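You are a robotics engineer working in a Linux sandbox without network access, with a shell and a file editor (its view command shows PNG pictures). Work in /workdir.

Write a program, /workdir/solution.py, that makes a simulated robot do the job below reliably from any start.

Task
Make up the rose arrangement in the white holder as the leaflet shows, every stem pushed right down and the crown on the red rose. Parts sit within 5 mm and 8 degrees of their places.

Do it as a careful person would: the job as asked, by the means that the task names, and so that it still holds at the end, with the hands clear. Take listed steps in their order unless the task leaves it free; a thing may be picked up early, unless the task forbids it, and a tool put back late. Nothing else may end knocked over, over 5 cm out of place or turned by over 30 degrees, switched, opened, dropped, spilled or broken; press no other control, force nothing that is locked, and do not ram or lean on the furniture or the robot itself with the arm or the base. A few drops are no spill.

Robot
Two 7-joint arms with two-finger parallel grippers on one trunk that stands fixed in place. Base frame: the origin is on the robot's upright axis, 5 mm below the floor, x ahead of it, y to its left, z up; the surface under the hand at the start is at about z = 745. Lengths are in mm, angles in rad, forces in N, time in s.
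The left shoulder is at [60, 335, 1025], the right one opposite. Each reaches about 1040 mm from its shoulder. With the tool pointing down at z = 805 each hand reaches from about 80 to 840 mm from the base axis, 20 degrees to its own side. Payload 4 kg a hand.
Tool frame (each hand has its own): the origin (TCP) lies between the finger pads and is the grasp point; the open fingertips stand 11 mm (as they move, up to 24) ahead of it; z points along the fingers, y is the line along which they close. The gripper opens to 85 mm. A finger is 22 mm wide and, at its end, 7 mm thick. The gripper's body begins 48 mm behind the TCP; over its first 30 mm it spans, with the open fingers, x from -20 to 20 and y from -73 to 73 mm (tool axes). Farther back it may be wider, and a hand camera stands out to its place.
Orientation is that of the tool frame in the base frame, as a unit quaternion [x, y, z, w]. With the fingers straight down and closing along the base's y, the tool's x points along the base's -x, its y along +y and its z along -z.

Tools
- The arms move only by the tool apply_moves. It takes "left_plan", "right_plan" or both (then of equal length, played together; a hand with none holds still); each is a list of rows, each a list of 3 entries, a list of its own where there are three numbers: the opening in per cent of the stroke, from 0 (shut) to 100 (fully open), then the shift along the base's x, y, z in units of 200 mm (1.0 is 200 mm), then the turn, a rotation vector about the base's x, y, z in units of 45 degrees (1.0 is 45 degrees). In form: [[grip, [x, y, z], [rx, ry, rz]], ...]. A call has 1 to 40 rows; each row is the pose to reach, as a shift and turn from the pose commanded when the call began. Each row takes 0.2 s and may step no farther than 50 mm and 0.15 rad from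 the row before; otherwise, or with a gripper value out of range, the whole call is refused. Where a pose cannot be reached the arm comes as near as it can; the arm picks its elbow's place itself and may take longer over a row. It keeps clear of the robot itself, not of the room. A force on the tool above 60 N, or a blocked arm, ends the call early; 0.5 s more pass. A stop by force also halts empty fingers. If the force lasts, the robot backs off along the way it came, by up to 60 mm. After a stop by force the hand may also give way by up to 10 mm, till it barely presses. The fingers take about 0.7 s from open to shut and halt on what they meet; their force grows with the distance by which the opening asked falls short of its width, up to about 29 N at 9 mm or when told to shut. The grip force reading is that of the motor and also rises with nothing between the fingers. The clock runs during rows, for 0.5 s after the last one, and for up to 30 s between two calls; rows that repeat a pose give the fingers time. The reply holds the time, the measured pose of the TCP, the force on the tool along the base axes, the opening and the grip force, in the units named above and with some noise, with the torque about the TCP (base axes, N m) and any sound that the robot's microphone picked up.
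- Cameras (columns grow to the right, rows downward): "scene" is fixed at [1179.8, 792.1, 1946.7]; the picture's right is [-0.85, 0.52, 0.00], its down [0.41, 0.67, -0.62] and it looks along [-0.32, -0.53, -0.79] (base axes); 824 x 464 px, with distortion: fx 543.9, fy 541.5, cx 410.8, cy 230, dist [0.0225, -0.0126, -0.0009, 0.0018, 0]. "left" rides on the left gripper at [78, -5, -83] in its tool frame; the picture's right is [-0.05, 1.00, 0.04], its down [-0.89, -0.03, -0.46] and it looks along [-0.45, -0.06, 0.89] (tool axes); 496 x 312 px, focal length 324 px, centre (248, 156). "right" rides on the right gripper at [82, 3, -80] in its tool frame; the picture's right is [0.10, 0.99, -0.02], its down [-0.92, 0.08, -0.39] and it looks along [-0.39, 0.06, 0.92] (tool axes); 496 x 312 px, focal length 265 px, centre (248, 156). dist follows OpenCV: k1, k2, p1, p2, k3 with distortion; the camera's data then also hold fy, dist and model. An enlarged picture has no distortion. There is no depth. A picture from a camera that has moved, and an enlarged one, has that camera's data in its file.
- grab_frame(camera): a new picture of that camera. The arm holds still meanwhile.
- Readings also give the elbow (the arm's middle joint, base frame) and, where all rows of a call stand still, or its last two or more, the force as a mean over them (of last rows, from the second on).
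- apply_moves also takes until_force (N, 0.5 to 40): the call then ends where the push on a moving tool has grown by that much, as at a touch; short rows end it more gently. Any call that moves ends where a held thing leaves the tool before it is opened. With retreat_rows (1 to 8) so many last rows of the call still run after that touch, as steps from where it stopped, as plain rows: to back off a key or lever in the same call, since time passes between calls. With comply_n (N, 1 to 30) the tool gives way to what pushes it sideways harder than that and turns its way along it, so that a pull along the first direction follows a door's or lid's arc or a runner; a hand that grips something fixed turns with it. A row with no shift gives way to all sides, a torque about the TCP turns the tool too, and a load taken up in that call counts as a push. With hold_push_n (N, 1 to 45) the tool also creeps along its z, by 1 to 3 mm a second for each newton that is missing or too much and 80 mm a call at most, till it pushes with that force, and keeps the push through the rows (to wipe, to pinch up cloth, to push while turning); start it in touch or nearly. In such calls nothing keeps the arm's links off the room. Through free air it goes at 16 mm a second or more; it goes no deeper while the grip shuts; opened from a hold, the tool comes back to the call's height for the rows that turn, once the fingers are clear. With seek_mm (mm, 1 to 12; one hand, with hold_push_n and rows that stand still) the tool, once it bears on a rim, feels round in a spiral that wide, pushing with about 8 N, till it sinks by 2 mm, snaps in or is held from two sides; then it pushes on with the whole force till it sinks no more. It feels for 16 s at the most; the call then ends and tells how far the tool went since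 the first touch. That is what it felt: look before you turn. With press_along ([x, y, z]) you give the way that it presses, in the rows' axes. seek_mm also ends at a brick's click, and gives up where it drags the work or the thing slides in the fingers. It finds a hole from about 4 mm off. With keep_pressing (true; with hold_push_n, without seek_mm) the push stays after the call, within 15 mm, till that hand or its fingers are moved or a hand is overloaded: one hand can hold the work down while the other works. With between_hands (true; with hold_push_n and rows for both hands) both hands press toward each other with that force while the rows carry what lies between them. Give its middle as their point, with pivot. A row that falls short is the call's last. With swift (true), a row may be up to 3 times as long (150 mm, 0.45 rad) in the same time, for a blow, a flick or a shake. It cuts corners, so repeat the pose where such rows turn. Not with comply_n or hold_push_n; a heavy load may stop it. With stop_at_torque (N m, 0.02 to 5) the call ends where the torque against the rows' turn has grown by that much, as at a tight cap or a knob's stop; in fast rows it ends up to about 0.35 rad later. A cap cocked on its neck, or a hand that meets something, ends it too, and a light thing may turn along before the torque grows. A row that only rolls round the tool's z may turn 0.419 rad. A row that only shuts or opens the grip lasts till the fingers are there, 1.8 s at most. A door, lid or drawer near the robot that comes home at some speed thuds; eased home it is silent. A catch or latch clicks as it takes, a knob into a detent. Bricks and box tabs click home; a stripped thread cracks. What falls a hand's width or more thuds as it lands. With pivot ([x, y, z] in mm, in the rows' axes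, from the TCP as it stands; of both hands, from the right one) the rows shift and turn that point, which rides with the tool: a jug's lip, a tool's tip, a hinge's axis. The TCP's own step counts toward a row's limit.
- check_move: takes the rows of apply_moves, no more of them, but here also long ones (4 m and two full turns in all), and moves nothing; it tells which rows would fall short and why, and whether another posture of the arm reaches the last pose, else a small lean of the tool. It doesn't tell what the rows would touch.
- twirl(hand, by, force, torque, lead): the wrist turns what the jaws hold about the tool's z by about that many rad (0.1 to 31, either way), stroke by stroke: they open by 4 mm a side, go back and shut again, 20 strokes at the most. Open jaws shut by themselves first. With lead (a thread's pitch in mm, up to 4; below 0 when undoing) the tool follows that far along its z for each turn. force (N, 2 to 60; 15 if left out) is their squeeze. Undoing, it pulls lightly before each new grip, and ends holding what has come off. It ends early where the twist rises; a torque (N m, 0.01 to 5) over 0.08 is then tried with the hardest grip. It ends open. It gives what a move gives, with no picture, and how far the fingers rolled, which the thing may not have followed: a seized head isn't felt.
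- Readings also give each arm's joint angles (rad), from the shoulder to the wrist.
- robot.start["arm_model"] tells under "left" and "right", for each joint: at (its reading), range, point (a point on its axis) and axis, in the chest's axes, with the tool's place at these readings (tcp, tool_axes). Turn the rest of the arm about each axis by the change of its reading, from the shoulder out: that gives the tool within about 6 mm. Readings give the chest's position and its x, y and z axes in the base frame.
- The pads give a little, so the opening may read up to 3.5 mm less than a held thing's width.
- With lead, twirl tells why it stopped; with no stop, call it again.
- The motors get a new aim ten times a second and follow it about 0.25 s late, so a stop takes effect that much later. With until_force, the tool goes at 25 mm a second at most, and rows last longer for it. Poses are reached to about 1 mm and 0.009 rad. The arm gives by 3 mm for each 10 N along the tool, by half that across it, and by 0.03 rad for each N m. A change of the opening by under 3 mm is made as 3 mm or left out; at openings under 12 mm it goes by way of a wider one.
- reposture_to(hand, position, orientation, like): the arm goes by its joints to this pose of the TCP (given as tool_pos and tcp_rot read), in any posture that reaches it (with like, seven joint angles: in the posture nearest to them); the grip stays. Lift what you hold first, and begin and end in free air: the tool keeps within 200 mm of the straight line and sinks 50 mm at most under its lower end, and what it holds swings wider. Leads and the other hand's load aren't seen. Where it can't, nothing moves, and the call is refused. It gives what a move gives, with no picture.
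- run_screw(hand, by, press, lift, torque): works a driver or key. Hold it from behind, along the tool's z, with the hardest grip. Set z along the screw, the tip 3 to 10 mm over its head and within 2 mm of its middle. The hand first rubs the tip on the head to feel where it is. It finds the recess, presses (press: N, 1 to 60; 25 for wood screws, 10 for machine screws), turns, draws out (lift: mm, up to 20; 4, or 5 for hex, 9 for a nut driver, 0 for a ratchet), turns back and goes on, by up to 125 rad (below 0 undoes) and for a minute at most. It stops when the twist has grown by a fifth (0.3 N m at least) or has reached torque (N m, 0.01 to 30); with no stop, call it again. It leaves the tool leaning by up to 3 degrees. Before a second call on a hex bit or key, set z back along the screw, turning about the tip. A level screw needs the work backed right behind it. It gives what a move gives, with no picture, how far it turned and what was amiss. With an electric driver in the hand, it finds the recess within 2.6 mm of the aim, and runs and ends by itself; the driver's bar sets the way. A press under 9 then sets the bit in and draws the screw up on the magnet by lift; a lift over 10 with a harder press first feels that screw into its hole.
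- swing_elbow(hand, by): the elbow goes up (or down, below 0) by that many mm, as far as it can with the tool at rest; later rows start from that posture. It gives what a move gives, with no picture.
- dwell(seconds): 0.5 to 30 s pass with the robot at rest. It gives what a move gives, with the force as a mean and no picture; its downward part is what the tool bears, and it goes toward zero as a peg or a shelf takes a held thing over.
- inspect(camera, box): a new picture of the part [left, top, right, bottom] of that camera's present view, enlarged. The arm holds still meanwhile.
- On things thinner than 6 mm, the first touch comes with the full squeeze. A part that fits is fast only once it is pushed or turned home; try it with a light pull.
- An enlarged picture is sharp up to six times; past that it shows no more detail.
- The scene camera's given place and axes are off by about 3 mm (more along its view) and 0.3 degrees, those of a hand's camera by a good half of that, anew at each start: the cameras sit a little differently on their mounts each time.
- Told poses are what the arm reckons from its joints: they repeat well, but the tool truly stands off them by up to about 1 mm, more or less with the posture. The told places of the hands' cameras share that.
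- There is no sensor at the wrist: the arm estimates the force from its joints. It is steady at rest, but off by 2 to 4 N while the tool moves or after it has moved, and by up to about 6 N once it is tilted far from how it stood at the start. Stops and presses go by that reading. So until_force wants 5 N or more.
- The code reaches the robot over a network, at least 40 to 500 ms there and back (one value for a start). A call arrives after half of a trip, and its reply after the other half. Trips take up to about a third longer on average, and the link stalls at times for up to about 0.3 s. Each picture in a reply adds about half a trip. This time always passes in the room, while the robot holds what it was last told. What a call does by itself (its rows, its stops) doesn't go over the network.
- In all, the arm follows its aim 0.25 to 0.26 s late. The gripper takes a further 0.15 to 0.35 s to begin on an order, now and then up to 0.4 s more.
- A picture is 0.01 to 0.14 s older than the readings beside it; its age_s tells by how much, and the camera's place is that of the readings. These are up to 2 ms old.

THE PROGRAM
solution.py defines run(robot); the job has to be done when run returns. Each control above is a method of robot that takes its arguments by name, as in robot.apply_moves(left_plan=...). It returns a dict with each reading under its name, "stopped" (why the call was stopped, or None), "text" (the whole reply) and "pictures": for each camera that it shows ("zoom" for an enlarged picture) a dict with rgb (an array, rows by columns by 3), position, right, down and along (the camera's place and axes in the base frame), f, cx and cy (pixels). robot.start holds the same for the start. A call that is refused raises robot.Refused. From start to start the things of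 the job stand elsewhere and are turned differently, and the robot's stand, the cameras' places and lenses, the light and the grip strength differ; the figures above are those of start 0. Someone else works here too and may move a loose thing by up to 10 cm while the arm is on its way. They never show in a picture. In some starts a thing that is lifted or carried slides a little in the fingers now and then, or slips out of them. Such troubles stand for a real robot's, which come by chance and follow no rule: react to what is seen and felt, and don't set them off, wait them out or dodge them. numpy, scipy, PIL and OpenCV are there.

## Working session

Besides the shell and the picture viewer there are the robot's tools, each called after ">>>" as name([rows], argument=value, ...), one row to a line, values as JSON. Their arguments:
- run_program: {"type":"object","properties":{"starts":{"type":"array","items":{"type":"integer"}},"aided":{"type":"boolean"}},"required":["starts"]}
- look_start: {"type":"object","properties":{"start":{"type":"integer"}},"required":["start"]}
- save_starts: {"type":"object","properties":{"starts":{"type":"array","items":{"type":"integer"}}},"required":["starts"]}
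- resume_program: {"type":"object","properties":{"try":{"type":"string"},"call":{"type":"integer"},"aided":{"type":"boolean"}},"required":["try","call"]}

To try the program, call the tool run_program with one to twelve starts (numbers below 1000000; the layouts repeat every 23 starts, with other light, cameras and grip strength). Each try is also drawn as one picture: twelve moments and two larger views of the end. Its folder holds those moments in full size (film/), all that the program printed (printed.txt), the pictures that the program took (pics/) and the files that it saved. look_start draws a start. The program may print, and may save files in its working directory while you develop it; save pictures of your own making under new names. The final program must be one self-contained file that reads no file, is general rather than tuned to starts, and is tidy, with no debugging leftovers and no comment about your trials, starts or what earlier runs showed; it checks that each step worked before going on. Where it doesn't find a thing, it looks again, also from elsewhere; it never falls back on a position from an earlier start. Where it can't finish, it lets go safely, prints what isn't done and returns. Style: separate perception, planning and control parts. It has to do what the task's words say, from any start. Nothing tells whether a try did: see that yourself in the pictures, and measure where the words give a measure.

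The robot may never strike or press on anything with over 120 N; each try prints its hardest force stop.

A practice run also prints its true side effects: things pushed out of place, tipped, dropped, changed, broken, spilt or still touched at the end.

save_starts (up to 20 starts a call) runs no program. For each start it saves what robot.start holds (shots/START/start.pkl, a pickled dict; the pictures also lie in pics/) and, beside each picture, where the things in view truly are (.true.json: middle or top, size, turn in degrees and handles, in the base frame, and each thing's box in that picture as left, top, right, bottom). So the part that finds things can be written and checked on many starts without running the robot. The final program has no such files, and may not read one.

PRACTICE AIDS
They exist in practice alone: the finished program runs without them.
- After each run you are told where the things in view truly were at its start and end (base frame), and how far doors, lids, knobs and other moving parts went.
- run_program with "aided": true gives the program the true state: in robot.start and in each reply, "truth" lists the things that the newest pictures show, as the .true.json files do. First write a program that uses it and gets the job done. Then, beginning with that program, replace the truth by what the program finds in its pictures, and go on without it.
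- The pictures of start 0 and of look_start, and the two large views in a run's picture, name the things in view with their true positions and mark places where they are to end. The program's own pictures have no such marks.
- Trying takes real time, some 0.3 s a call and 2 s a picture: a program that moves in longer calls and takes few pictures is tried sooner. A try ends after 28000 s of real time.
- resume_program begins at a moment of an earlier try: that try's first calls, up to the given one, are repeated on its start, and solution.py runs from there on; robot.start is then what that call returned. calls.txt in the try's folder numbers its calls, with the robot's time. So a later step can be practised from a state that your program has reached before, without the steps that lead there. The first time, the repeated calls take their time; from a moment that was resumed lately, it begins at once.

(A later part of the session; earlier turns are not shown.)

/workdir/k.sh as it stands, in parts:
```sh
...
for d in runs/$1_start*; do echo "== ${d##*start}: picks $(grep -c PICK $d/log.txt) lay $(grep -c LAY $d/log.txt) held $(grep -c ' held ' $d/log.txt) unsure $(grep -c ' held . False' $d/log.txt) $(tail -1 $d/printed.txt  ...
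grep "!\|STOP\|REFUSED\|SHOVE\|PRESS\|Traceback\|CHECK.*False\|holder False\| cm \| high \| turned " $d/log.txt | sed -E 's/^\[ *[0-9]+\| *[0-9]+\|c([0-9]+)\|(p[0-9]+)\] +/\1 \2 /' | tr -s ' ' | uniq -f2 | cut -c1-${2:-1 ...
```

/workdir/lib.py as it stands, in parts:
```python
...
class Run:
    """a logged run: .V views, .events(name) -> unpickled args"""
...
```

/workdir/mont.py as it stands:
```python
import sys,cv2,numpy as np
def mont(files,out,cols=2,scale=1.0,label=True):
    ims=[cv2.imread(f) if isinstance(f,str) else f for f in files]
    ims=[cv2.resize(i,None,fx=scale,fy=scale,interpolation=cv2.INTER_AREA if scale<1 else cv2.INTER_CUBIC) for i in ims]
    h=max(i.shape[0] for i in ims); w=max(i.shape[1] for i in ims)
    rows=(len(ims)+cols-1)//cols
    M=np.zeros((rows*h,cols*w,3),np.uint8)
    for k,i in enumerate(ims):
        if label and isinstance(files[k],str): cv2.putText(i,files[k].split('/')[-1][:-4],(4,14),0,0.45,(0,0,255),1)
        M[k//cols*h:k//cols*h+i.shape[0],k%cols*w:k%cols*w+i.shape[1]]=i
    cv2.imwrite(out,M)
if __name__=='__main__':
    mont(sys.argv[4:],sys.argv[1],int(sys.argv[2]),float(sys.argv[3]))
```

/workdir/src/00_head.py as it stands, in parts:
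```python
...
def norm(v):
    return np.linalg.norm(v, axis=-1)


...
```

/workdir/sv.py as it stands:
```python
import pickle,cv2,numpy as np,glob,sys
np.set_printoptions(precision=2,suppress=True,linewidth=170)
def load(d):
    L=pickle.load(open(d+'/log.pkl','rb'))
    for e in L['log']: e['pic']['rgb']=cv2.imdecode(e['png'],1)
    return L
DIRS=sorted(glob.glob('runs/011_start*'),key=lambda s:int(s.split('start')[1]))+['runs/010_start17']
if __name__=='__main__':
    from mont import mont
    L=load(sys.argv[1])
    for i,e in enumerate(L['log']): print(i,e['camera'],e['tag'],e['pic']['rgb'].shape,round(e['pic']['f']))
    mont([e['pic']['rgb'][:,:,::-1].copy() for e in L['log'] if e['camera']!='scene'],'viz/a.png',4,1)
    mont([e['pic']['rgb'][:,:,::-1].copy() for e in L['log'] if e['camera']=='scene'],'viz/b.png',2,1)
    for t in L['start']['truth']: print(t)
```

View /workdir/viz/a.png

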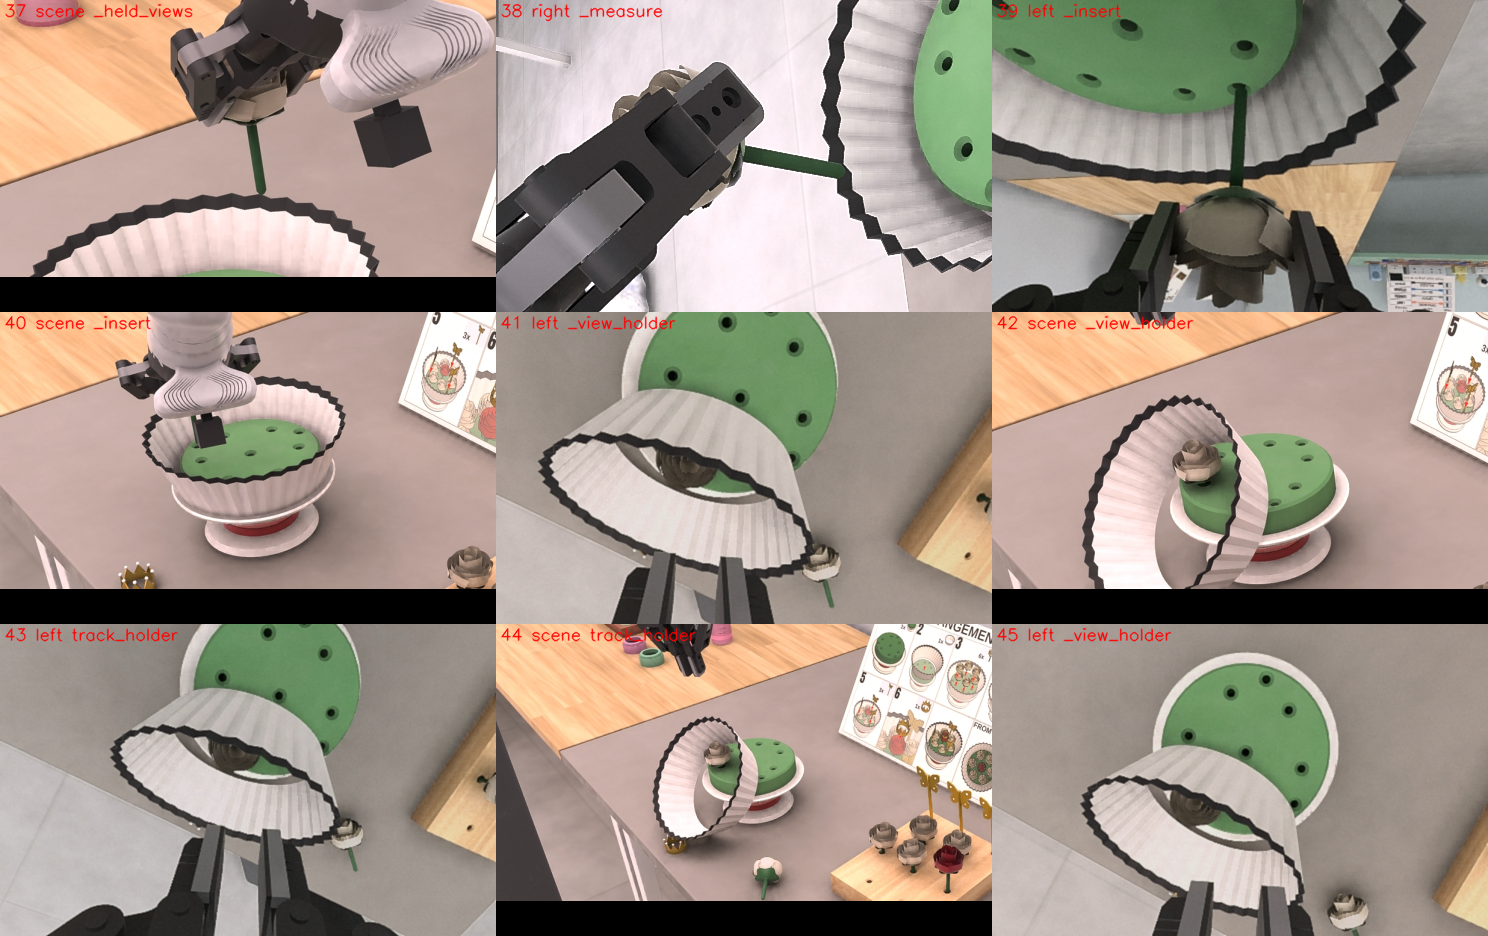

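```bash
cd /workdir && python3 - <<'E' | cut -c1-600
from lib import *
R=Run('029_140')
for c in R.L['calls']:
    if c['c'] in (116,118):
        print(c.keys()); print({k:(v if k!='left_plan' else (len(v),v[0],v[-1])) for k,v in c.get('a',c.get('kw',{})).items()})
        for t in c['truth']:
            if any(n in t['name'] for n in ('frill','holder')) or norm(np.array(t['centre'])-[626,330,890])<40: print(t)
E
cat exp/rec.py | head -60
```

```text
dict_keys(['c', 'n', 'by', 'truth', 'pics', 'rd'])
{}
{'name': 'flower holder', 'centre': [653.0, 287.0, 794.0], 'size': [176.0, 176.0, 97.0], 'yaw': 123.0, 'tilt': 0, 'foot_top_z': [745.0, 843.0]}
{'name': 'pleated frill', 'centre': [651.0, 287.0, 847.0], 'size': [213.0, 213.0, 65.0], 'yaw': 179.0, 'tilt': 0, 'foot_top_z': [815.0, 880.0]}
{'name': 'cream stem rose', 'centre': [625.0, 330.0, 894.0], 'size': [44.0, 44.0, 87.0], 'yaw': 134.0, 'tilt': 1, 'foot_top_z': [850.0, 938.0]}
dict_keys(['c', 'n', 'by', 'truth', 'pics', 'rd'])
{}
{'name': 'flower holder', 'centre': [669.0, 285.0, 794.0], 'size': [176.0, 176.0, 97.0], 'yaw': 134.0, 'tilt': 0, 'foot_top_z': [745.0, 843.0]}
{'name': 'pleated frill', 'centre': [593.0, 344.0, 863.0], 'size': [213.0, 213.0, 65.0], 'yaw': -39.0, 'tilt': 13, 'foot_top_z': [807.0, 920.0]}
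{'name': 'cream stem rose', 'centre': [631.0, 327.0, 866.0], 'size': [44.0, 44.0, 87.0], 'yaw': 123.0, 'tilt': 9, 'foot_top_z': [819.0, 914.0]}

# ======== development logging only
import pickle, time, sys, traceback
np.set_printoptions(precision=1,suppress=True,linewidth=200)
LOG=[]; CALLS=[]; EV=[]; T0=time.time(); G={}
def say(*a): print('[%4d|%4d|c%d|p%d]'%(time.time()-T0,G.get('time',0),G.get('calls',0),len(LOG)),*a,file=open('log.txt','a'))
def _record(self,picture,camera,enlarged=False,_old=Cameras._view):
    rd=self.arms['left'].readings; f=sys._getframe(); names=[]
    while f: names.append(f.f_code.co_name); f=f.f_back
    names=[n for n in names if n not in ('_record','whole','close_up','_close_up','<listcomp>','<dictcomp>','w')]
    LOG.append(dict(pic={k:v for k,v in picture.items() if k!='rgb'},png=cv2.imencode('.jpg',np.ascontiguousarray(picture['rgb']),[cv2.IMWRITE_JPEG_QUALITY,100,cv2.IMWRITE_JPEG_SAMPLING_FACTOR,cv2.IMWRITE_JPEG_SAMPLING_FACTOR_444])[1],camera=camera,enlarged=enlarged,tag=names[0],
       truth=G.get('truth'),rd={k:v for k,v in rd.items() if k.startswith(('left_','right_','time'))}))
    v=_old(self,picture,camera,enlarged); v.index=len(LOG)-1; G['mountings']=self.mountings; return v
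Cameras._view=_record
class _P(pickle.Pickler):
    def persistent_id(self,o):
        if isinstance(o,View): return ('view',o.index)
        if isinstance(o,type) and o.__name__ in globals() and globals()[o.__name__] is o and o.__module__==Pose.__module__: return ('class',o.__name__)
def snap(o):
    import io; b=io.BytesIO(); _P(b).dump(o); return b.getvalue()
def event(name,*a): EV.append((name,len(LOG),G.get('calls',0),snap(a)))
def vs_truth(kind,pose):
    c=pose.point(0,0,kind.length/2); C=[t for t in G.get('truth') or [] if kind.name.split()[0] in t['name']]
    if not C: return ''
    t=min(C,key=lambda t:norm(t['centre']-c))
    return 'ERR %s tilt %.1f/%d'%(c-t['centre'],np.degrees(angle_between(pose.z,UP)),t['tilt'])+(' yaw %.0f'%np.degrees(wrap(bearing(pose.x)-np.radians(t['yaw']),np.pi)) if kind.name=='butterfly' else '')
def hook(owner,name,after=None,before=None):
    old=owner[name] if isinstance(owner,dict) else getattr(owner,name)
    def w(*a,**k):
        if before: before(*a,**k)
        r=old(*a,**k)
        if after: after(r,*a,**k)
        return r
    if isinstance(owner,dict): owner[name]=w
    else: setattr(owner,name,w)
def lean(h): return np.degrees(np.arctan2(-h.r[2,0],-h.r[2,2]))
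def tdesc(t): return '%s%s(%d,%d,%d t%d|%d/%d)'%(t.kind.name[:3],'^' if t.stands else '',*t.middle,np.degrees(angle_between(t.pose.z,UP)),t.best*100,t.second*100)
for _n in ('take_stock','track_holder','check_place','review'):
    if hasattr(Scene,_n): hook(Scene,_n,before=lambda *a,_n=_n,**k:event(_n,*a))
for _n in ('find_held','find_again'): hook(globals(),_n,before=lambda *a,_n=_n:event(_n,*a))
for _n in ('pick','seat','lay_down','poke','shove'): hook(Planner,_n,before=lambda *a,_n=_n,**k:event(_n,*a))
hook(Scene,'take_stock',lambda r,s,v:say('stock',bool(r),len(v),' '.join(tdesc(t) for t in s.fixtures[:2]+s.loose)))
hook(Scene,'track_holder',lambda r,s,v:say('  holder',r,s.holder.top,'%.1f'%np.degrees(s.holder.yaw),*[(t['centre'][:2],t['yaw']) for t in G.get('truth') or [] if 'holder' in t['name']]))
if hasattr(Scene,'check_place'): hook(Scene,'check_place',lambda r,s,v,k,p:say('CHECK',k.name,p,r,*((tdesc(s.seated[p]),str(s.flaw(p))+' flaws %.1f %.1f %.1f'%(s.offset(p,k.middle)[2],norm(s.offset(p,k.middle)[:2]),s.turned(p)),vs_truth(k,s.seated[p].pose),'| seat',vs_truth(k,s.seat(p))) if r else (vs_truth(k,s.seat(p)),))))
hook(globals(),'find_again',lambda r,t,v:say('  again',tdesc(r[0]),'%.2f'%r[1],'moved',r[0].middle-t.middle,vs_truth(t.kind,r[0].pose)))
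hook(globals(),'measure_stem',lambda r,*a:G.update(doubt='%.1f/%.1f'%(r[1],np.degrees(r[2]))))
hook(globals(),'find_held',lambda r,v,k,p,e:say('  held',len(v),r[1],G.pop('doubt',''),'tip moved',p.local(r[0].p)-p.local(e.p),'swung %.1f'%np.degrees(angle_between(r[0].z,e.z)),vs_truth(k,r[0])))
hook(globals(),'calibrate',lambda r,h,s,m:say('calib',len(s),h.top,'%.1f %.3f'%(np.degrees(h.yaw),h.scale),'max %.2f'%max(norm(x.errors(h).mean(axis=0)) for x in s)))
hook(Planner,'pick',lambda r,*a,**k:say('PICK',r and '%s %s cost %.1f lean %d w%d direct %s'%(r.hand,tdesc(r.thing),r.cost,lean(r.thing.pose.inverse()@r.tool),r.grip.opening,r.direct)))
hook(Planner,'shove',lambda r,*a,**k:say('SHOVE',r and '%s %s cost %.1f %s'%(r.hand,tdesc(r.thing),r.cost,r.rise)))
hook(Planner,'poke',lambda r,*a,**k:say('PRESS',r and r.tool.p))
hook(Planner,'seat',lambda r,*a:say('  seat',r and (r.place,r.short)))
hook(Planner,'lay_down',lambda r,*a:say('  LAY',r and r.tool.p))
hook(Arm,'push',lambda r,a,g,s,f:(r>1.5 or s<4) and say('  push left %.1f'%r,'F',a._read('ft_force'),'w',a.width))
hook(Arm,'grip',lambda r,a,o:o==0 and say('  shut',a.width))
hook(Trouble,'__init__',lambda r,t,*a:say('  !',type(t).__name__,*a))
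def _travel(s,goal,posture,solids,floor,_old=Arm.travel):
    try: _old(s,goal,posture,solids,floor)
    except Trouble: event('travel',Router(s.kinematics,s.balls,solids,floor),s.pose,s.joints,goal,posture); raise
Arm.travel=_travel
```

```bash
cd /workdir && cat > solution.py <<'E'
import numpy as np, cv2
def show(r):
    o=[]
    for t in r.get('truth') or []:
        if any(n in t['name'] for n in ('frill','holder')) or np.linalg.norm(np.array(t['centre'])-[626,330,880])<45: o.append('%s %s y%d t%d'%(t['name'][:4],t['centre'],t['yaw'],t['tilt']))
    print(r['left_tool_pos'],r['left_ft_force'],r['left_width'],r['stopped'] and r['stopped'][:30],*o)
def run(robot):
    for k in range(9):
        r=robot.apply_moves(left_plan=[[0,[0,0,-1.5/200],[0,0,0]],[0,[0,0,-3/200],[0,0,0]]],until_force=7)
        show(r)
        if k in (2,3,4,6,8): robot.inspect(camera='scene',box=[250,130,520,330]); robot.grab_frame(camera='left')
E
```

```text
(no output)
```

>>> resume_program(try="029_start140", call=117, aided=true)

```text
start 140: the program ran to its end; ended at 284 s after 19 calls; force stops 0; side effects: bq cream2 is still touched; picture: runs/030_start140/film.png
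truly, at the start (base frame, mm): flower holder middle [653.0, 287.0, 794.0], turned 123.0 degrees; pleated frill middle [812.0, 531.0, 778.0], turned -151.0 degrees; cream stem rose middle [464.0, 158.0, 767.0], turned 112.0 degrees; cream stem rose middle [329.0, 38.0, 767.0], turned 88.0 degrees; cream stem rose middle [564.0, 1.0, 794.0], turned -170.0 degrees; cream stem rose middle [537.0, -58.0, 794.0], turned 173.0 degrees; cream stem rose middle [603.0, -54.0, 794.0], turned -85.0 degrees; cream stem rose middle [578.0, -118.0, 794.0], turned -12.0 degrees; red stem rose middle [509.0, -124.0, 806.0], turned -107.0 degrees; butterfly pick middle [670.0, -43.0, 817.0], turned -114.0 degrees; butterfly pick middle [641.0, -104.0, 817.0], turned -114.0 degrees; butterfly pick middle [614.0, -164.0, 817.0], turned -115.0 degrees; little crown middle [514.0, 356.0, 755.0], turned -62.0 degrees
truly, at the end (base frame, mm): flower holder middle [653.0, 287.0, 794.0], turned 123.0 degrees; pleated frill middle [651.0, 287.0, 847.0], turned 179.0 degrees; cream stem rose middle [464.0, 158.0, 767.0], turned 112.0 degrees; cream stem rose middle [625.0, 330.0, 868.0], turned 134.0 degrees; cream stem rose middle [564.0, 1.0, 794.0], turned -170.0 degrees; cream stem rose middle [537.0, -58.0, 794.0], turned 173.0 degrees; cream stem rose middle [603.0, -54.0, 794.0], turned -85.0 degrees; cream stem rose middle [578.0, -118.0, 794.0], turned -12.0 degrees; red stem rose middle [509.0, -124.0, 806.0], turned -107.0 degrees; butterfly pick middle [670.0, -43.0, 817.0], turned -114.0 degrees; butterfly pick middle [641.0, -104.0, 817.0], turned -114.0 degrees; butterfly pick middle [614.0, -164.0, 817.0], turned -115.0 degrees; little crown middle [514.0, 356.0, 755.0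], turned -62.0 degrees; stem block middle [556.0, -69.0, 764.0], turned -114.0 degrees; rose arrangement leaflet middle [941.0, 16.0, 878.0], turned -115.0 degrees
[618.3, 323.7, 922.7] [0.6, 1.4, -0.2] 43.7 None flow [653.0, 287.0, 794.0] y123 t0 plea [651.0, 287.0, 847.0] y179 t0 crea [625.0, 330.0, 892.0] y134 t1
[618.7, 323.8, 920.4] [0.3, 1.7, -0.6] 43.7 None flow [653.0, 287.0, 794.0] y123 t0 plea [651.0, 287.0, 847.0] y179 t0 crea [625.0, 330.0, 889.0] y134 t1
[618.6, 323.7, 916.9] [0.0, 1.2, 0.5] 43.7 None flow [653.0, 287.0, 794.0] y123 t0 plea [651.0, 287.0, 847.0] y179 t0 crea [625.0, 331.0, 886.0] y134 t1
[618.7, 323.6, 913.7] [0.1, 1.6, 0.4] 43.7 None flow [653.0, 287.0, 794.0] y123 t0 plea [651.0, 287.0, 847.0] y179 t0 crea [625.0, 330.0, 883.0] y134 t1
[618.7, 323.8, 911.5] [0.3, 1.1, 0.3] 43.7 None flow [653.0, 287.0, 794.0] y123 t0 plea [651.0, 287.0, 847.0] y179 t0 crea [625.0, 330.0, 880.0] y134 t1
[618.8, 323.8, 907.9] [0.3, 1.6, -0.4] 43.7 None flow [653.0, 287.0, 794.0] y123 t0 plea [651.0, 287.0, 847.0] y179 t0 crea [625.0, 330.0, 877.0] y134 t1
[618.7, 323.4, 905.5] [0.1, 1.4, -0.6] 43.7 None flow [653.0, 287.0, 794.0] y123 t0 plea [651.0, 287.0, 847.0] y179 t0 crea [625.0, 330.0, 874.0] y134 t1
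[618.3, 323.8, 902.2] [-0.5, 1.8, 0.6] 43.7 None flow [653.0, 287.0, 794.0] y123 t0 plea [651.0, 287.0, 847.0] y179 t0 crea [625.0, 330.0, 871.0] y134 t1
[618.6, 323.6, 899.6] [-0.3, 1.4, 0.8] 43.7 None flow [653.0, 287.0, 794.0] y123 t0 plea [651.0, 287.0, 847.0] y179 t0 crea [625.0, 330.0, 868.0] y134 t1
```

```bash
cd /workdir && cat > solution.py <<'E'
import numpy as np, cv2
def show(r):
    o=[]
    for t in r.get('truth') or []:
        if any(n in t['name'] for n in ('frill','holder')) or np.linalg.norm(np.array(t['centre'])-[626,330,880])<45: o.append('%s %s y%d t%d'%(t['name'][:4],np.array(t['centre']).astype(int),t['yaw'],t['tilt']))
    print(r['left_tool_pos'],r['left_ft_force'],r['left_width'],r['stopped'] and r['stopped'][:30],*o)
def run(robot):
    show(robot.apply_moves(left_plan=[[0,[0,0,-2*k/200],[0,0,0]] for k in range(1,13)],until_force=7))
    for k in range(9):
        r=robot.apply_moves(left_plan=[[0,[0,0,-1.25/200],[0,0,0]],[0,[0,0,-2.5/200],[0,0,0]]],until_force=7)
        show(r)
        if k in (1,2,3,4,6,8): robot.inspect(camera='scene',box=[250,130,520,330]); robot.grab_frame(camera='left')
E
```

```text
(no output)
```

>>> resume_program(try="029_start140", call=117, aided=true)

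```text
start 140: the program ran to its end; ended at 289 s after 22 calls; force stops 0; side effects: bq cream2 is still touched; picture: runs/031_start140/film.png
truly, at the start (base frame, mm): flower holder middle [653.0, 287.0, 794.0], turned 123.0 degrees; pleated frill middle [812.0, 531.0, 778.0], turned -151.0 degrees; cream stem rose middle [464.0, 158.0, 767.0], turned 112.0 degrees; cream stem rose middle [329.0, 38.0, 767.0], turned 88.0 degrees; cream stem rose middle [564.0, 1.0, 794.0], turned -170.0 degrees; cream stem rose middle [537.0, -58.0, 794.0], turned 173.0 degrees; cream stem rose middle [603.0, -54.0, 794.0], turned -85.0 degrees; cream stem rose middle [578.0, -118.0, 794.0], turned -12.0 degrees; red stem rose middle [509.0, -124.0, 806.0], turned -107.0 degrees; butterfly pick middle [670.0, -43.0, 817.0], turned -114.0 degrees; butterfly pick middle [641.0, -104.0, 817.0], turned -114.0 degrees; butterfly pick middle [614.0, -164.0, 817.0], turned -115.0 degrees; little crown middle [514.0, 356.0, 755.0], turned -62.0 degrees
truly, at the end (base frame, mm): flower holder middle [653.0, 287.0, 794.0], turned 123.0 degrees; pleated frill middle [651.0, 287.0, 847.0], turned 179.0 degrees; cream stem rose middle [464.0, 158.0, 767.0], turned 112.0 degrees; cream stem rose middle [625.0, 330.0, 849.0], turned 134.0 degrees; cream stem rose middle [564.0, 1.0, 794.0], turned -170.0 degrees; cream stem rose middle [537.0, -58.0, 794.0], turned 173.0 degrees; cream stem rose middle [603.0, -54.0, 794.0], turned -85.0 degrees; cream stem rose middle [578.0, -118.0, 794.0], turned -12.0 degrees; red stem rose middle [509.0, -124.0, 806.0], turned -107.0 degrees; butterfly pick middle [670.0, -43.0, 817.0], turned -114.0 degrees; butterfly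 pick middle [641.0, -104.0, 817.0], turned -114.0 degrees; butterfly pick middle [614.0, -164.0, 817.0], turned -115.0 degrees; little crown middle [514.0, 356.0, 755.0], turned -62.0 degrees; stem block middle [556.0, -69.0, 764.0], turned -114.0 degrees; rose arrangement leaflet middle [941.0, 16.0, 878.0], turned -115.0 degrees
[618.5, 323.5, 901.6] [-0.2, 1.3, -0.1] 43.7 None flow [653 287 794] y123 t0 plea [651 287 847] y179 t0 crea [625 330 871] y134 t1
[619.0, 323.5, 899.6] [0.0, 1.3, -0.7] 43.7 None flow [653 287 794] y123 t0 plea [651 287 847] y179 t0 crea [625 330 869] y134 t1
[619.1, 323.3, 897.1] [0.3, 1.9, -0.5] 43.7 None flow [653 287 794] y123 t0 plea [651 287 847] y179 t0 crea [625 330 866] y134 t1
[619.1, 323.3, 895.1] [0.6, 2.1, -0.4] 43.7 None flow [653 287 794] y123 t0 plea [651 287 847] y179 t0 crea [625 330 864] y134 t1
[618.5, 323.2, 892.9] [1.1, 2.3, -0.7] 43.7 None flow [653 287 794] y123 t0 plea [651 287 847] y179 t0 crea [625 330 862] y134 t1
[618.7, 323.4, 890.5] [0.6, 2.3, -1.0] 43.7 None flow [653 287 794] y123 t0 plea [651 287 847] y179 t0 crea [625 330 859] y134 t1
[618.8, 323.3, 887.4] [0.6, 1.3, -0.2] 43.7 None flow [653 287 794] y123 t0 plea [651 287 847] y179 t0 crea [625 330 857] y134 t1
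[617.9, 323.4, 884.7] [0.4, 1.4, 0.0] 43.7 None flow [653 287 794] y123 t0 plea [651 287 847] y179 t0 crea [624 330 854] y134 t1
[618.4, 323.8, 882.1] [0.1, 1.7, 0.1] 43.7 None flow [653 287 794] y123 t0 plea [651 287 847] y179 t0 crea [625 330 851] y134 t1
[618.8, 323.7, 879.7] [-0.3, 2.2, -0.3] 43.7 None flow [653 287 794] y123 t0 plea [651 287 847] y179 t0 crea [625 330 849] y134 t1
```

```bash
cd /workdir && cat > solution.py <<'E'
import numpy as np, cv2
def show(r):
    o=[]
    for t in r.get('truth') or []:
        if any(n in t['name'] for n in ('frill','holder')) or np.linalg.norm(np.array(t['centre'])-[626,330,880])<45: o.append('%s %s y%d t%d'%(t['name'][:2],np.array(t['centre']).astype(int),t['yaw'],t['tilt']))
    print(r['left_tool_pos'],r['stopped'] and r['stopped'][:20],*o)
def run(robot):
    rng=np.random.default_rng(1)
    for k in range(14):
        d=np.r_[rng.normal(0,.7,2)*(k>0),-(49.4 if k==0 else 44)]
        r=robot.apply_moves(left_plan=[[0,list(d*j/25/200),[0,0,0]] for j in range(1,26)],until_force=7)
        show(r)
        d=np.array([618.4,323.8,925.4])-r['left_tool_pos']
        robot.apply_moves(left_plan=[[0,list(d*j/10/200),[0,0,0]] for j in range(1,11)])
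E
```

```text
(no output)
```

>>> resume_program(try="029_start140", call=117, aided=true)

```text
start 140: the program ran to its end; ended at 379 s after 28 calls; force stops 1, the hardest at 104 N; side effects: bq cream2 is still touched; picture: runs/032_start140/film.png
truly, at the start (base frame, mm): flower holder middle [653.0, 287.0, 794.0], turned 123.0 degrees; pleated frill middle [812.0, 531.0, 778.0], turned -151.0 degrees; cream stem rose middle [464.0, 158.0, 767.0], turned 112.0 degrees; cream stem rose middle [329.0, 38.0, 767.0], turned 88.0 degrees; cream stem rose middle [564.0, 1.0, 794.0], turned -170.0 degrees; cream stem rose middle [537.0, -58.0, 794.0], turned 173.0 degrees; cream stem rose middle [603.0, -54.0, 794.0], turned -85.0 degrees; cream stem rose middle [578.0, -118.0, 794.0], turned -12.0 degrees; red stem rose middle [509.0, -124.0, 806.0], turned -107.0 degrees; butterfly pick middle [670.0, -43.0, 817.0], turned -114.0 degrees; butterfly pick middle [641.0, -104.0, 817.0], turned -114.0 degrees; butterfly pick middle [614.0, -164.0, 817.0], turned -115.0 degrees; little crown middle [514.0, 356.0, 755.0], turned -62.0 degrees
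truly, at the end (base frame, mm): flower holder middle [622.0, 284.0, 794.0], turned 85.0 degrees; pleated frill middle [622.0, 274.0, 847.0], turned 144.0 degrees; cream stem rose middle [464.0, 158.0, 767.0], turned 112.0 degrees; cream stem rose middle [626.0, 331.0, 896.0], turned 133.0 degrees; cream stem rose middle [564.0, 1.0, 794.0], turned -170.0 degrees; cream stem rose middle [537.0, -58.0, 794.0], turned 173.0 degrees; cream stem rose middle [603.0, -54.0, 794.0], turned -85.0 degrees; cream stem rose middle [578.0, -118.0, 794.0], turned -12.0 degrees; red stem rose middle [509.0, -124.0, 806.0], turned -107.0 degrees; butterfly pick middle [670.0, -43.0, 817.0], turned -114.0 degrees; butterfly pick middle [641.0, -104.0, 817.0], turned -114.0 degrees; butterfly pick middle [614.0, -164.0, 817.0], turned -115.0 degrees; little crown middle [514.0, 356.0, 755.0], turned -62.0 degrees; stem block middle [556.0, -69.0, 764.0], turned -114.0 degrees; rose arrangement leaflet middle [941.0, 16.0, 878.0], turned -115.0 degrees
[618.4, 323.9, 876.7] None fl [653 287 794] y123 t0 pl [651 287 847] y179 t0 cr [625 331 846] y134 t1
[618.9, 322.8, 881.9] None fl [652 286 794] y123 t0 pl [651 286 847] y179 t0 cr [625 330 851] y134 t1
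[618.8, 324.1, 881.1] None fl [652 286 794] y123 t0 pl [651 286 847] y179 t0 cr [625 331 850] y134 t1
[618.1, 324.5, 880.7] None fl [652 286 794] y123 t0 pl [651 286 847] y179 t0 cr [624 331 850] y134 t1
[618.4, 323.4, 882.2] None fl [652 286 794] y123 t0 pl [651 286 847] y179 t0 cr [625 330 851] y134 t1
[618.6, 324.3, 880.9] None fl [652 286 794] y123 t0 pl [651 286 847] y179 t0 cr [625 331 850] y134 t1
[617.7, 323.7, 881.1] None fl [652 286 794] y123 t0 pl [651 286 847] y179 t0 cr [624 330 850] y134 t1
[618.2, 323.8, 881.2] None fl [652 286 794] y123 t0 pl [651 286 847] y179 t0 cr [624 331 850] y134 t1
[617.9, 323.6, 882.2] None fl [652 286 794] y123 t0 pl [651 286 847] y179 t0 cr [624 330 851] y134 t1
[618.7, 323.9, 880.8] None fl [652 286 794] y123 t0 pl [651 286 847] y179 t0 cr [625 331 850] y134 t1
[617.7, 324.3, 881.8] None fl [652 286 794] y123 t0 pl [651 286 847] y179 t0 cr [624 331 851] y134 t1
[621.6, 327.1, 905.2] stopped in row 7 (le fl [629 285 795] y91 t1 pl [630 276 849] y149 t17 cr [629 336 875] y133 t2
[617.5, 324.6, 914.0] stopped in row 11 (l fl [622 284 794] y85 t0 pl [622 274 847] y143 t18 cr [625 333 884] y133 t1
[618.1, 323.9, 915.0] stopped in row 10 (l fl [622 284 794] y85 t0 pl [622 274 847] y144 t18 cr [626 332 885] y133 t1
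```

```bash
cd /workdir && cat > jolt.py <<'E'
import pickle,glob,numpy as np,os,sys
n=0;runs=0
for f in sorted(glob.glob('runs/*/log.pkl')):
    if int(f[5:8])<int(sys.argv[1]): continue
    try: L=pickle.load(open(f,'rb'))
    except Exception as e: continue
    if 'calls' not in L: continue
    prev={};had=False
    for c in L['calls']:
        if not isinstance(c,dict) or not c.get('truth'): continue
        had=True
        if c['n']=='apply_moves' and c['by'][:2]==['push','_insert']: n+=1
        for t in c['truth']:
            if t['name'] in('flower holder','stem block'):
                p=np.array(t['centre'])
                if t['name'] in prev and np.linalg.norm(p-prev[t['name']][0])>3.5: print(f[5:-8],c['c'],c['n'],'/'.join(c['by'][:3]),t['name'],(p-prev[t['name']][0]),'since',prev[t['name']][1])
                prev[t['name']]=p,c['c']
    runs+=had
print(runs,n)
E
timeout 550 python3 jolt.py 10 | tail -50
```

```text
022_start73 186 apply_moves through/line/_release flower holder [-2. -3.  0.] since 185
022_start73 318 apply_moves through/line/take flower holder [ 6. -2.  0.] since 317
022_start73 355 apply_moves through/line/take flower holder [7. 7. 0.] since 354
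022_start73 487 apply_moves through/line/_release flower holder [-2. -4.  0.] since 486
022_start73 858 apply_moves through/line/_release flower holder [-1. -4.  0.] since 857
023_start79 46 reposture_to _swing/travel/_travel flower holder [61. 43.  0.] since 45
024_start89 496 apply_moves line/_insert/seat flower holder [-7. -4.  0.] since 495
024_start89 501 apply_moves grip/let_go/_release flower holder [ 3. -4.  0.] since 500
025_start102 54 reposture_to _swing/travel/_travel flower holder [ -5. -58.   0.] since 53
025_start109 601 apply_moves line/take/_transfer flower holder [-1. -3.  3.] since 600
025_start109 602 apply_moves line/take/_transfer flower holder [-1.  2. -3.] since 601
029_start136 350 apply_moves push/_shove/take stem block [-2. -3.  0.] since 349
029_start140 118 apply_moves push/_insert/seat flower holder [16. -2.  0.] since 117
87 1063
```

```bash
cd /workdir && cat cm.py; for s in 137 136 130; do echo == $s; grep "CHECK crown\|PICK.*cro\|CHECK red" runs/029_start$s/log.txt | sed -E 's/^\[ *[0-9]+\| *[0-9]+\|c([0-9]+)\|(p[0-9]+)\] +/\1 /' | tr -s ' ' | sed -E 's/(cro|red)\^?\([^)]*\)//; s/ERR.*\| seat//' | cut -c1-100 | head -34; done
```

```text
from lib import *
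import glob,re
A=[]
for d in sorted(glob.glob('runs/%s_start*'%sys.argv[1])):
    R=Run(d); out=[]; lastp=0
    for l in open(d+'/log.txt'):
        m=re.search(r'\|p(\d+)\] +CHECK crown crown True.*?\) (\w+) flaws (\S+) (\S+) (\S+) ERR \[(.*?)\].*seat ERR \[(.*?)\]',l)
        if m:
            T=R.L['log'][int(m[1])-1]['truth']; c=[t for t in T if 'crown' in t['name']][0]; h=[t for t in T if 'holder' in t['name']][0]
            tr=(np.array(c['centre'])-h['centre'])[:2]; ce=np.array(m[6].split(),float)[:2]; he=np.array(m[7].split(),float)[:2]+tr
            out.append(('|' if int(m[1])>lastp+3 else '')+'%s/%.1f'%(m[4],norm(tr))); lastp=int(m[1]); A.append((*ce,*he,*(ce-he),float(m[4]),norm(tr)))
    print(d[5:8],d[14:],' '.join(out),' err crown',np.round(A[-1][:2],1),'holder',np.round(A[-1][2:4],1)) if out else 0
A=np.array(A); print([np.sqrt((norm(A[:,k:k+2])**2).mean()).round(2) for k in (0,2,4)],(A[:,6]-A[:,7]).std())
== 137
403 CHECK red rose 0 True  None flaws 0.9 3.2 2.6  ERR [-2.2 1.3 0.3] tilt 0.0/4
625 PICK left  cost 0.7 lean 9 w51 direct True
641 CHECK red rose 0 True  None flaws 0.5 3.6 2.9  ERR [-1.7 1.1 0.3] tilt 0.0/4
666 CHECK crown crown True  leaning flaws 0.2 4.9 2.6  ERR [-1.9 4.7 0.2] tilt 0.0/3
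669 CHECK crown crown True  leaning flaws 0.2 5.5 2.7  ERR [-2.5 5.3 0.2] tilt 0.0/3
696 PICK left  cost 1.3 lean 0 w51 direct True
708 CHECK red rose 0 True  None flaws 0.8 2.9 2.3  ERR [-0.9 1.6 0.3] tilt 0.0/3
733 CHECK crown crown True  leaning flaws 0.1 4.1 2.8  ERR [ 1.4 -3.4 0.2] tilt 0.0/3
736 CHECK crown crown True  leaning flaws 0.2 4.3 2.8  ERR [ 1.8 -3.4 0.2] tilt 0.0/3
832 PICK left  cost 1.4 lean 0 w51 direct True
844 CHECK red rose 0 True  None flaws 0.7 5.2 4.2  ERR [ 0.7 -2.5 0.3] tilt 0.0/4
869 CHECK crown crown True  leaning flaws -0.2 4.9 2.5  ERR [-3.5 -4.1 0.2] tilt 0.0/3
872 CHECK crown crown True  leaning flaws -0.3 4.7 2.7  ERR [-3.9 -3.5 0.2] tilt 0.0/3
958 PICK left  cost 1.7 lean 0 w51 direct True
971 CHECK red rose 0 True  None flaws 1.0 5.5 4.5  ERR [-0.4 -3.2 0.3] tilt 0.0/4
996 CHECK crown crown True  leaning flaws 0.1 5.2 2.2  ERR [ 1.5 -4.2 0.2] tilt 0.0/2
999 CHECK crown crown True  leaning flaws -0.1 5.1 1.8  ERR [ 1.7 -4.1 0.2] tilt 0.0/2
1026 PICK left  cost 1.2 lean 0 w51 direct True
1038 CHECK red rose 0 True  None flaws 1.2 5.1 4.2  ERR [ 0.8 -2.2 0.3] tilt 0.0/3
1063 CHECK crown crown True  leaning flaws -0.0 4.2 2.6  ERR [-4.6 -2.7 0.2] tilt 0.0/2
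1066 CHECK crown crown True  leaning flaws 0.1 4.4 2.3  ERR [-4.5 -2.9 0.2] tilt 0.0/2
1174 PICK left  cost 24.0 lean 0 w51 direct False
1216 PICK left  cost 0.1 lean 0 w51 direct True
1232 CHECK red rose 0 True  None flaws 0.6 3.2 2.7  ERR [-2.4 -1. 0.3] tilt 0.0/2
1257 CHECK crown crown True  leaning flaws -1.6 5.8 7.9  ERR [-5. -3.5 0.2] tilt 0.0/3
1260 CHECK crown crown True  leaning flaws -0.1 5.3 3.0  ERR [-4.7 -3.6 0.2] tilt 0.0/3
1263 PICK left  cost 1.7 lean 0 w51 direct True
1276 CHECK red rose 0 True  None flaws 1.2 4.6 3.8  ERR [-2.2 -2.2 0.3] tilt 0.0/3
1301 CHECK crown crown True  leaning flaws -0.3 7.5 4.3  ERR [-2.2 -8. 0.2] tilt 0.0/4
1304 CHECK crown crown True  leaning flaws -0.1 7.5 3.6  ERR [-1.7 -7.9 0.2] tilt 0.0/4
1307 PICK left  cost 1.9 lean 0 w51 direct True
1320 CHECK red rose 0 True  None flaws 0.6 5.1 4.1  ERR [-1.1 -2.7 0.3] tilt 0.0/4
1345 CHECK crown crown True  leaning flaws -0.0 6.4 3.5  ERR [-0.1 -5.9 0.2] tilt 0.0/4
1348 CHECK crown crown True  leaning flaws 0.0 5.9 3.3  ERR [-0.1 -5.3 0.2] tilt 0.0/4
== 136
540 CHECK red rose 0 True  None flaws 0.2 4.5 3.4  ERR [ 1.3 -3.5 1.4] tilt 0.0/4
644 PICK right  cost 2.0 lean -19 w53 direct True
661 CHECK red rose 0 True  None flaws 1.2 5.5 4.1  ERR [ 1.6 -4.1 1.4] tilt 0.0/4
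686 CHECK crown crown True  leaning flaws 0.0 4.5 2.2  ERR [ 4.8 -0.6 1.6] tilt 0.0/2
689 CHECK crown crown True  leaning flaws -0.4 4.5 2.6  ERR [ 4.5 -0.1 1.6] tilt 0.0/2
730 PICK right  cost 24.4 lean -9 w53 direct False
804 PICK right  cost 2.7 lean 19 w53 direct True
820 CHECK red rose 0 True  None flaws 0.7 3.7 2.8  ERR [ 1.9 -0.9 1.4] tilt 0.0/3
848 CHECK crown crown True  leaning flaws 0.1 6.1 0.6  ERR [-5.1 -4.1 1.6] tilt 0.0/1
851 CHECK crown crown True  leaning flaws -0.4 6.9 0.5  ERR [-5.6 -5.3 1.6] tilt 0.0/1
906 PICK right  cost 2.0 lean -20 w53 direct True
918 CHECK red rose 0 True  None flaws 0.5 1.8 1.4  ERR [-1.3 -1.7 1.4] tilt 0.0/0
944 CHECK crown crown True  None flaws 0.0 1.5 1.1  ERR [0.8 0.2 1.6] tilt 0.0/1
947 CHECK crown crown True  None flaws 0.2 1.4 1.6  ERR [0.6 0.4 1.6] tilt 0.0/1
1064 CHECK crown crown True  leaning flaws -0.0 5.0 2.1  ERR [-5.2 -2.7 1.6] tilt 0.0/2
1070 CHECK crown crown True  leaning flaws 0.2 5.0 2.4  ERR [-5.4 -1.9 1.6] tilt 0.0/2
1073 CHECK crown crown True  leaning flaws 0.0 4.5 1.9  ERR [-4.6 -0. 1.6] tilt 0.0/2
1079 PICK right  cost 2.1 lean -19 w53 direct True
1091 CHECK red rose 0 True  None flaws -0.2 4.7 3.6  ERR [-2.3 -2. 1.4] tilt 0.0/2
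1116 CHECK crown crown True  leaning flaws 0.2 6.0 2.8  ERR [-6.3 -0.3 1.6] tilt 0.0/3
1120 CHECK crown crown True  leaning flaws -0.3 5.9 3.0  ERR [-6.5 0.4 1.6] tilt 0.0/3
1157 PICK right  cost 2.3 lean -20 w53 direct True
1169 CHECK red rose 0 True  None flaws -0.2 4.8 3.7  ERR [-3.4 -1.5 1.4] tilt 0.0/4
1195 CHECK crown crown True  leaning flaws -0.2 6.7 3.2  ERR [-7.3 -1.5 1.6] tilt 0.0/3
1198 CHECK crown crown True  leaning flaws -0.2 6.3 3.1  ERR [-6.6 -0.7 1.6] tilt 0.0/3
1204 PICK right  cost 2.0 lean -19 w53 direct True
1216 CHECK red rose 0 True  None flaws -0.2 4.8 3.7  ERR [-3.1 -1.1 1.4] tilt 0.0/4
1242 CHECK crown crown True  leaning flaws 0.1 4.9 3.1  ERR [-4.3 1.6 1.6] tilt 0.0/3
1245 CHECK crown crown True  leaning flaws -0.2 5.4 2.9  ERR [-4.1 2.1 1.6] tilt 0.0/3
1251 PICK right  cost 24.7 lean -19 w53 direct False
1294 PICK right  cost 0.6 lean -19 w53 direct True
1310 CHECK red rose 0 True  None flaws -0.1 3.3 2.5  ERR [-1.2 0.3 1.4] tilt 0.0/4
1335 CHECK crown crown True  leaning flaws -1.3 5.2 9.3  ERR [-4.1 1.8 1.6] tilt 0.0/3
1338 CHECK crown crown True  leaning flaws -0.0 5.1 3.4  ERR [-3.7 2.2 1.6] tilt 0.0/3
== 130
358 CHECK red rose 0 True  None flaws 0.8 6.3 4.8  ERR [ 2. -1.8 -0.1] tilt 0.0/3
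639 PICK right  cost 0.5 lean -9 w53 direct True
655 CHECK red rose 0 True  None flaws 1.4 6.4 5.0  ERR [ 2.4 -1.2 -0.1] tilt 0.0/3
680 CHECK crown crown True  leaning flaws 0.2 3.9 2.2  ERR [ 1.4 4.5 -0.4] tilt 0.0/3
683 CHECK crown crown True  leaning flaws 0.3 4.0 2.6  ERR [ 0.9 4.8 -0.4] tilt 0.0/3
714 PICK right  cost 24.2 lean 0 w53 direct False
754 PICK right  cost 0.7 lean -9 w53 direct True
770 CHECK red rose 0 True  None flaws -0.0 2.1 1.6  ERR [ 0.3 2.9 -0.1] tilt 0.0/3
795 CHECK crown crown True  leaning flaws 0.1 6.8 2.6  ERR [ 3.8 -5.3 -0.4] tilt 0.0/2
798 CHECK crown crown True  leaning flaws 0.3 6.4 1.9  ERR [ 3.3 -5. -0.4] tilt 0.0/2
874 PICK right  cost 2.3 lean -20 w53 direct True
886 CHECK red rose 0 True  None flaws 0.9 6.2 4.9  ERR [ 0.6 -2.3 -0.1] tilt 0.0/3
913 CHECK crown crown True  leaning flaws 0.1 6.1 2.9  ERR [-3.5 -4.2 -0.4] tilt 0.0/3
916 CHECK crown crown True  leaning flaws 0.6 6.0 2.6  ERR [-3.4 -4.3 -0.4] tilt 0.0/3
919 PICK right  cost 2.1 lean -10 w53 direct True
931 CHECK red rose 0 True  None flaws 0.7 6.3 4.9  ERR [-0.5 -2. -0.1] tilt 0.0/4
952 CHECK red rose 0 True  None flaws 0.3 6.2 4.8  ERR [-0.3 -2.4 -0.1] tilt 0.0/4
980 CHECK red rose 0 True  None flaws 0.8 6.3 4.9  ERR [-0.5 -2. -0.1] tilt 0.0/4
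1009 CHECK red rose 0 True  None flaws 0.4 6.2 4.8  ERR [-0.2 -2.2 -0.1] tilt 0.0/4
1066 PICK right  cost 0.4 lean 9 w53 direct True
1083 CHECK red rose 0 True  None flaws 0.3 6.3 4.9  ERR [-0.5 -2.3 -0.1] tilt 0.0/4
1109 CHECK crown crown True  leaning flaws 0.1 6.5 2.9  ERR [-3.4 -5.1 -0.4] tilt 0.0/3
1112 CHECK crown crown True  leaning flaws 0.3 6.7 2.3  ERR [-3.5 -5. -0.4] tilt 0.0/3
1115 PICK right  cost 1.7 lean -9 w53 direct True
1127 CHECK red rose 0 True  None flaws 0.3 6.3 4.8  ERR [-0.3 -2.2 -0.1] tilt 0.0/4
1148 CHECK red rose 0 True  None flaws 0.1 6.3 4.8  ERR [-0.4 -2.5 -0.1] tilt 0.0/4
1177 CHECK red rose 0 True  None flaws 0.1 6.3 4.9  ERR [-0.6 -2.3 -0.1] tilt 0.0/4
1206 CHECK red rose 0 True  None flaws 0.4 6.2 4.8  ERR [-0.3 -2. -0.1] tilt 0.0/4
1239 CHECK crown crown True  None flaws 0.2 1.1 0.9  ERR [ 0.5 2. -0.4] tilt 0.0/0
1242 CHECK crown crown True  None flaws 0.3 0.9 1.0  ERR [ 0.7 1.9 -0.4] tilt 0.0/0
```

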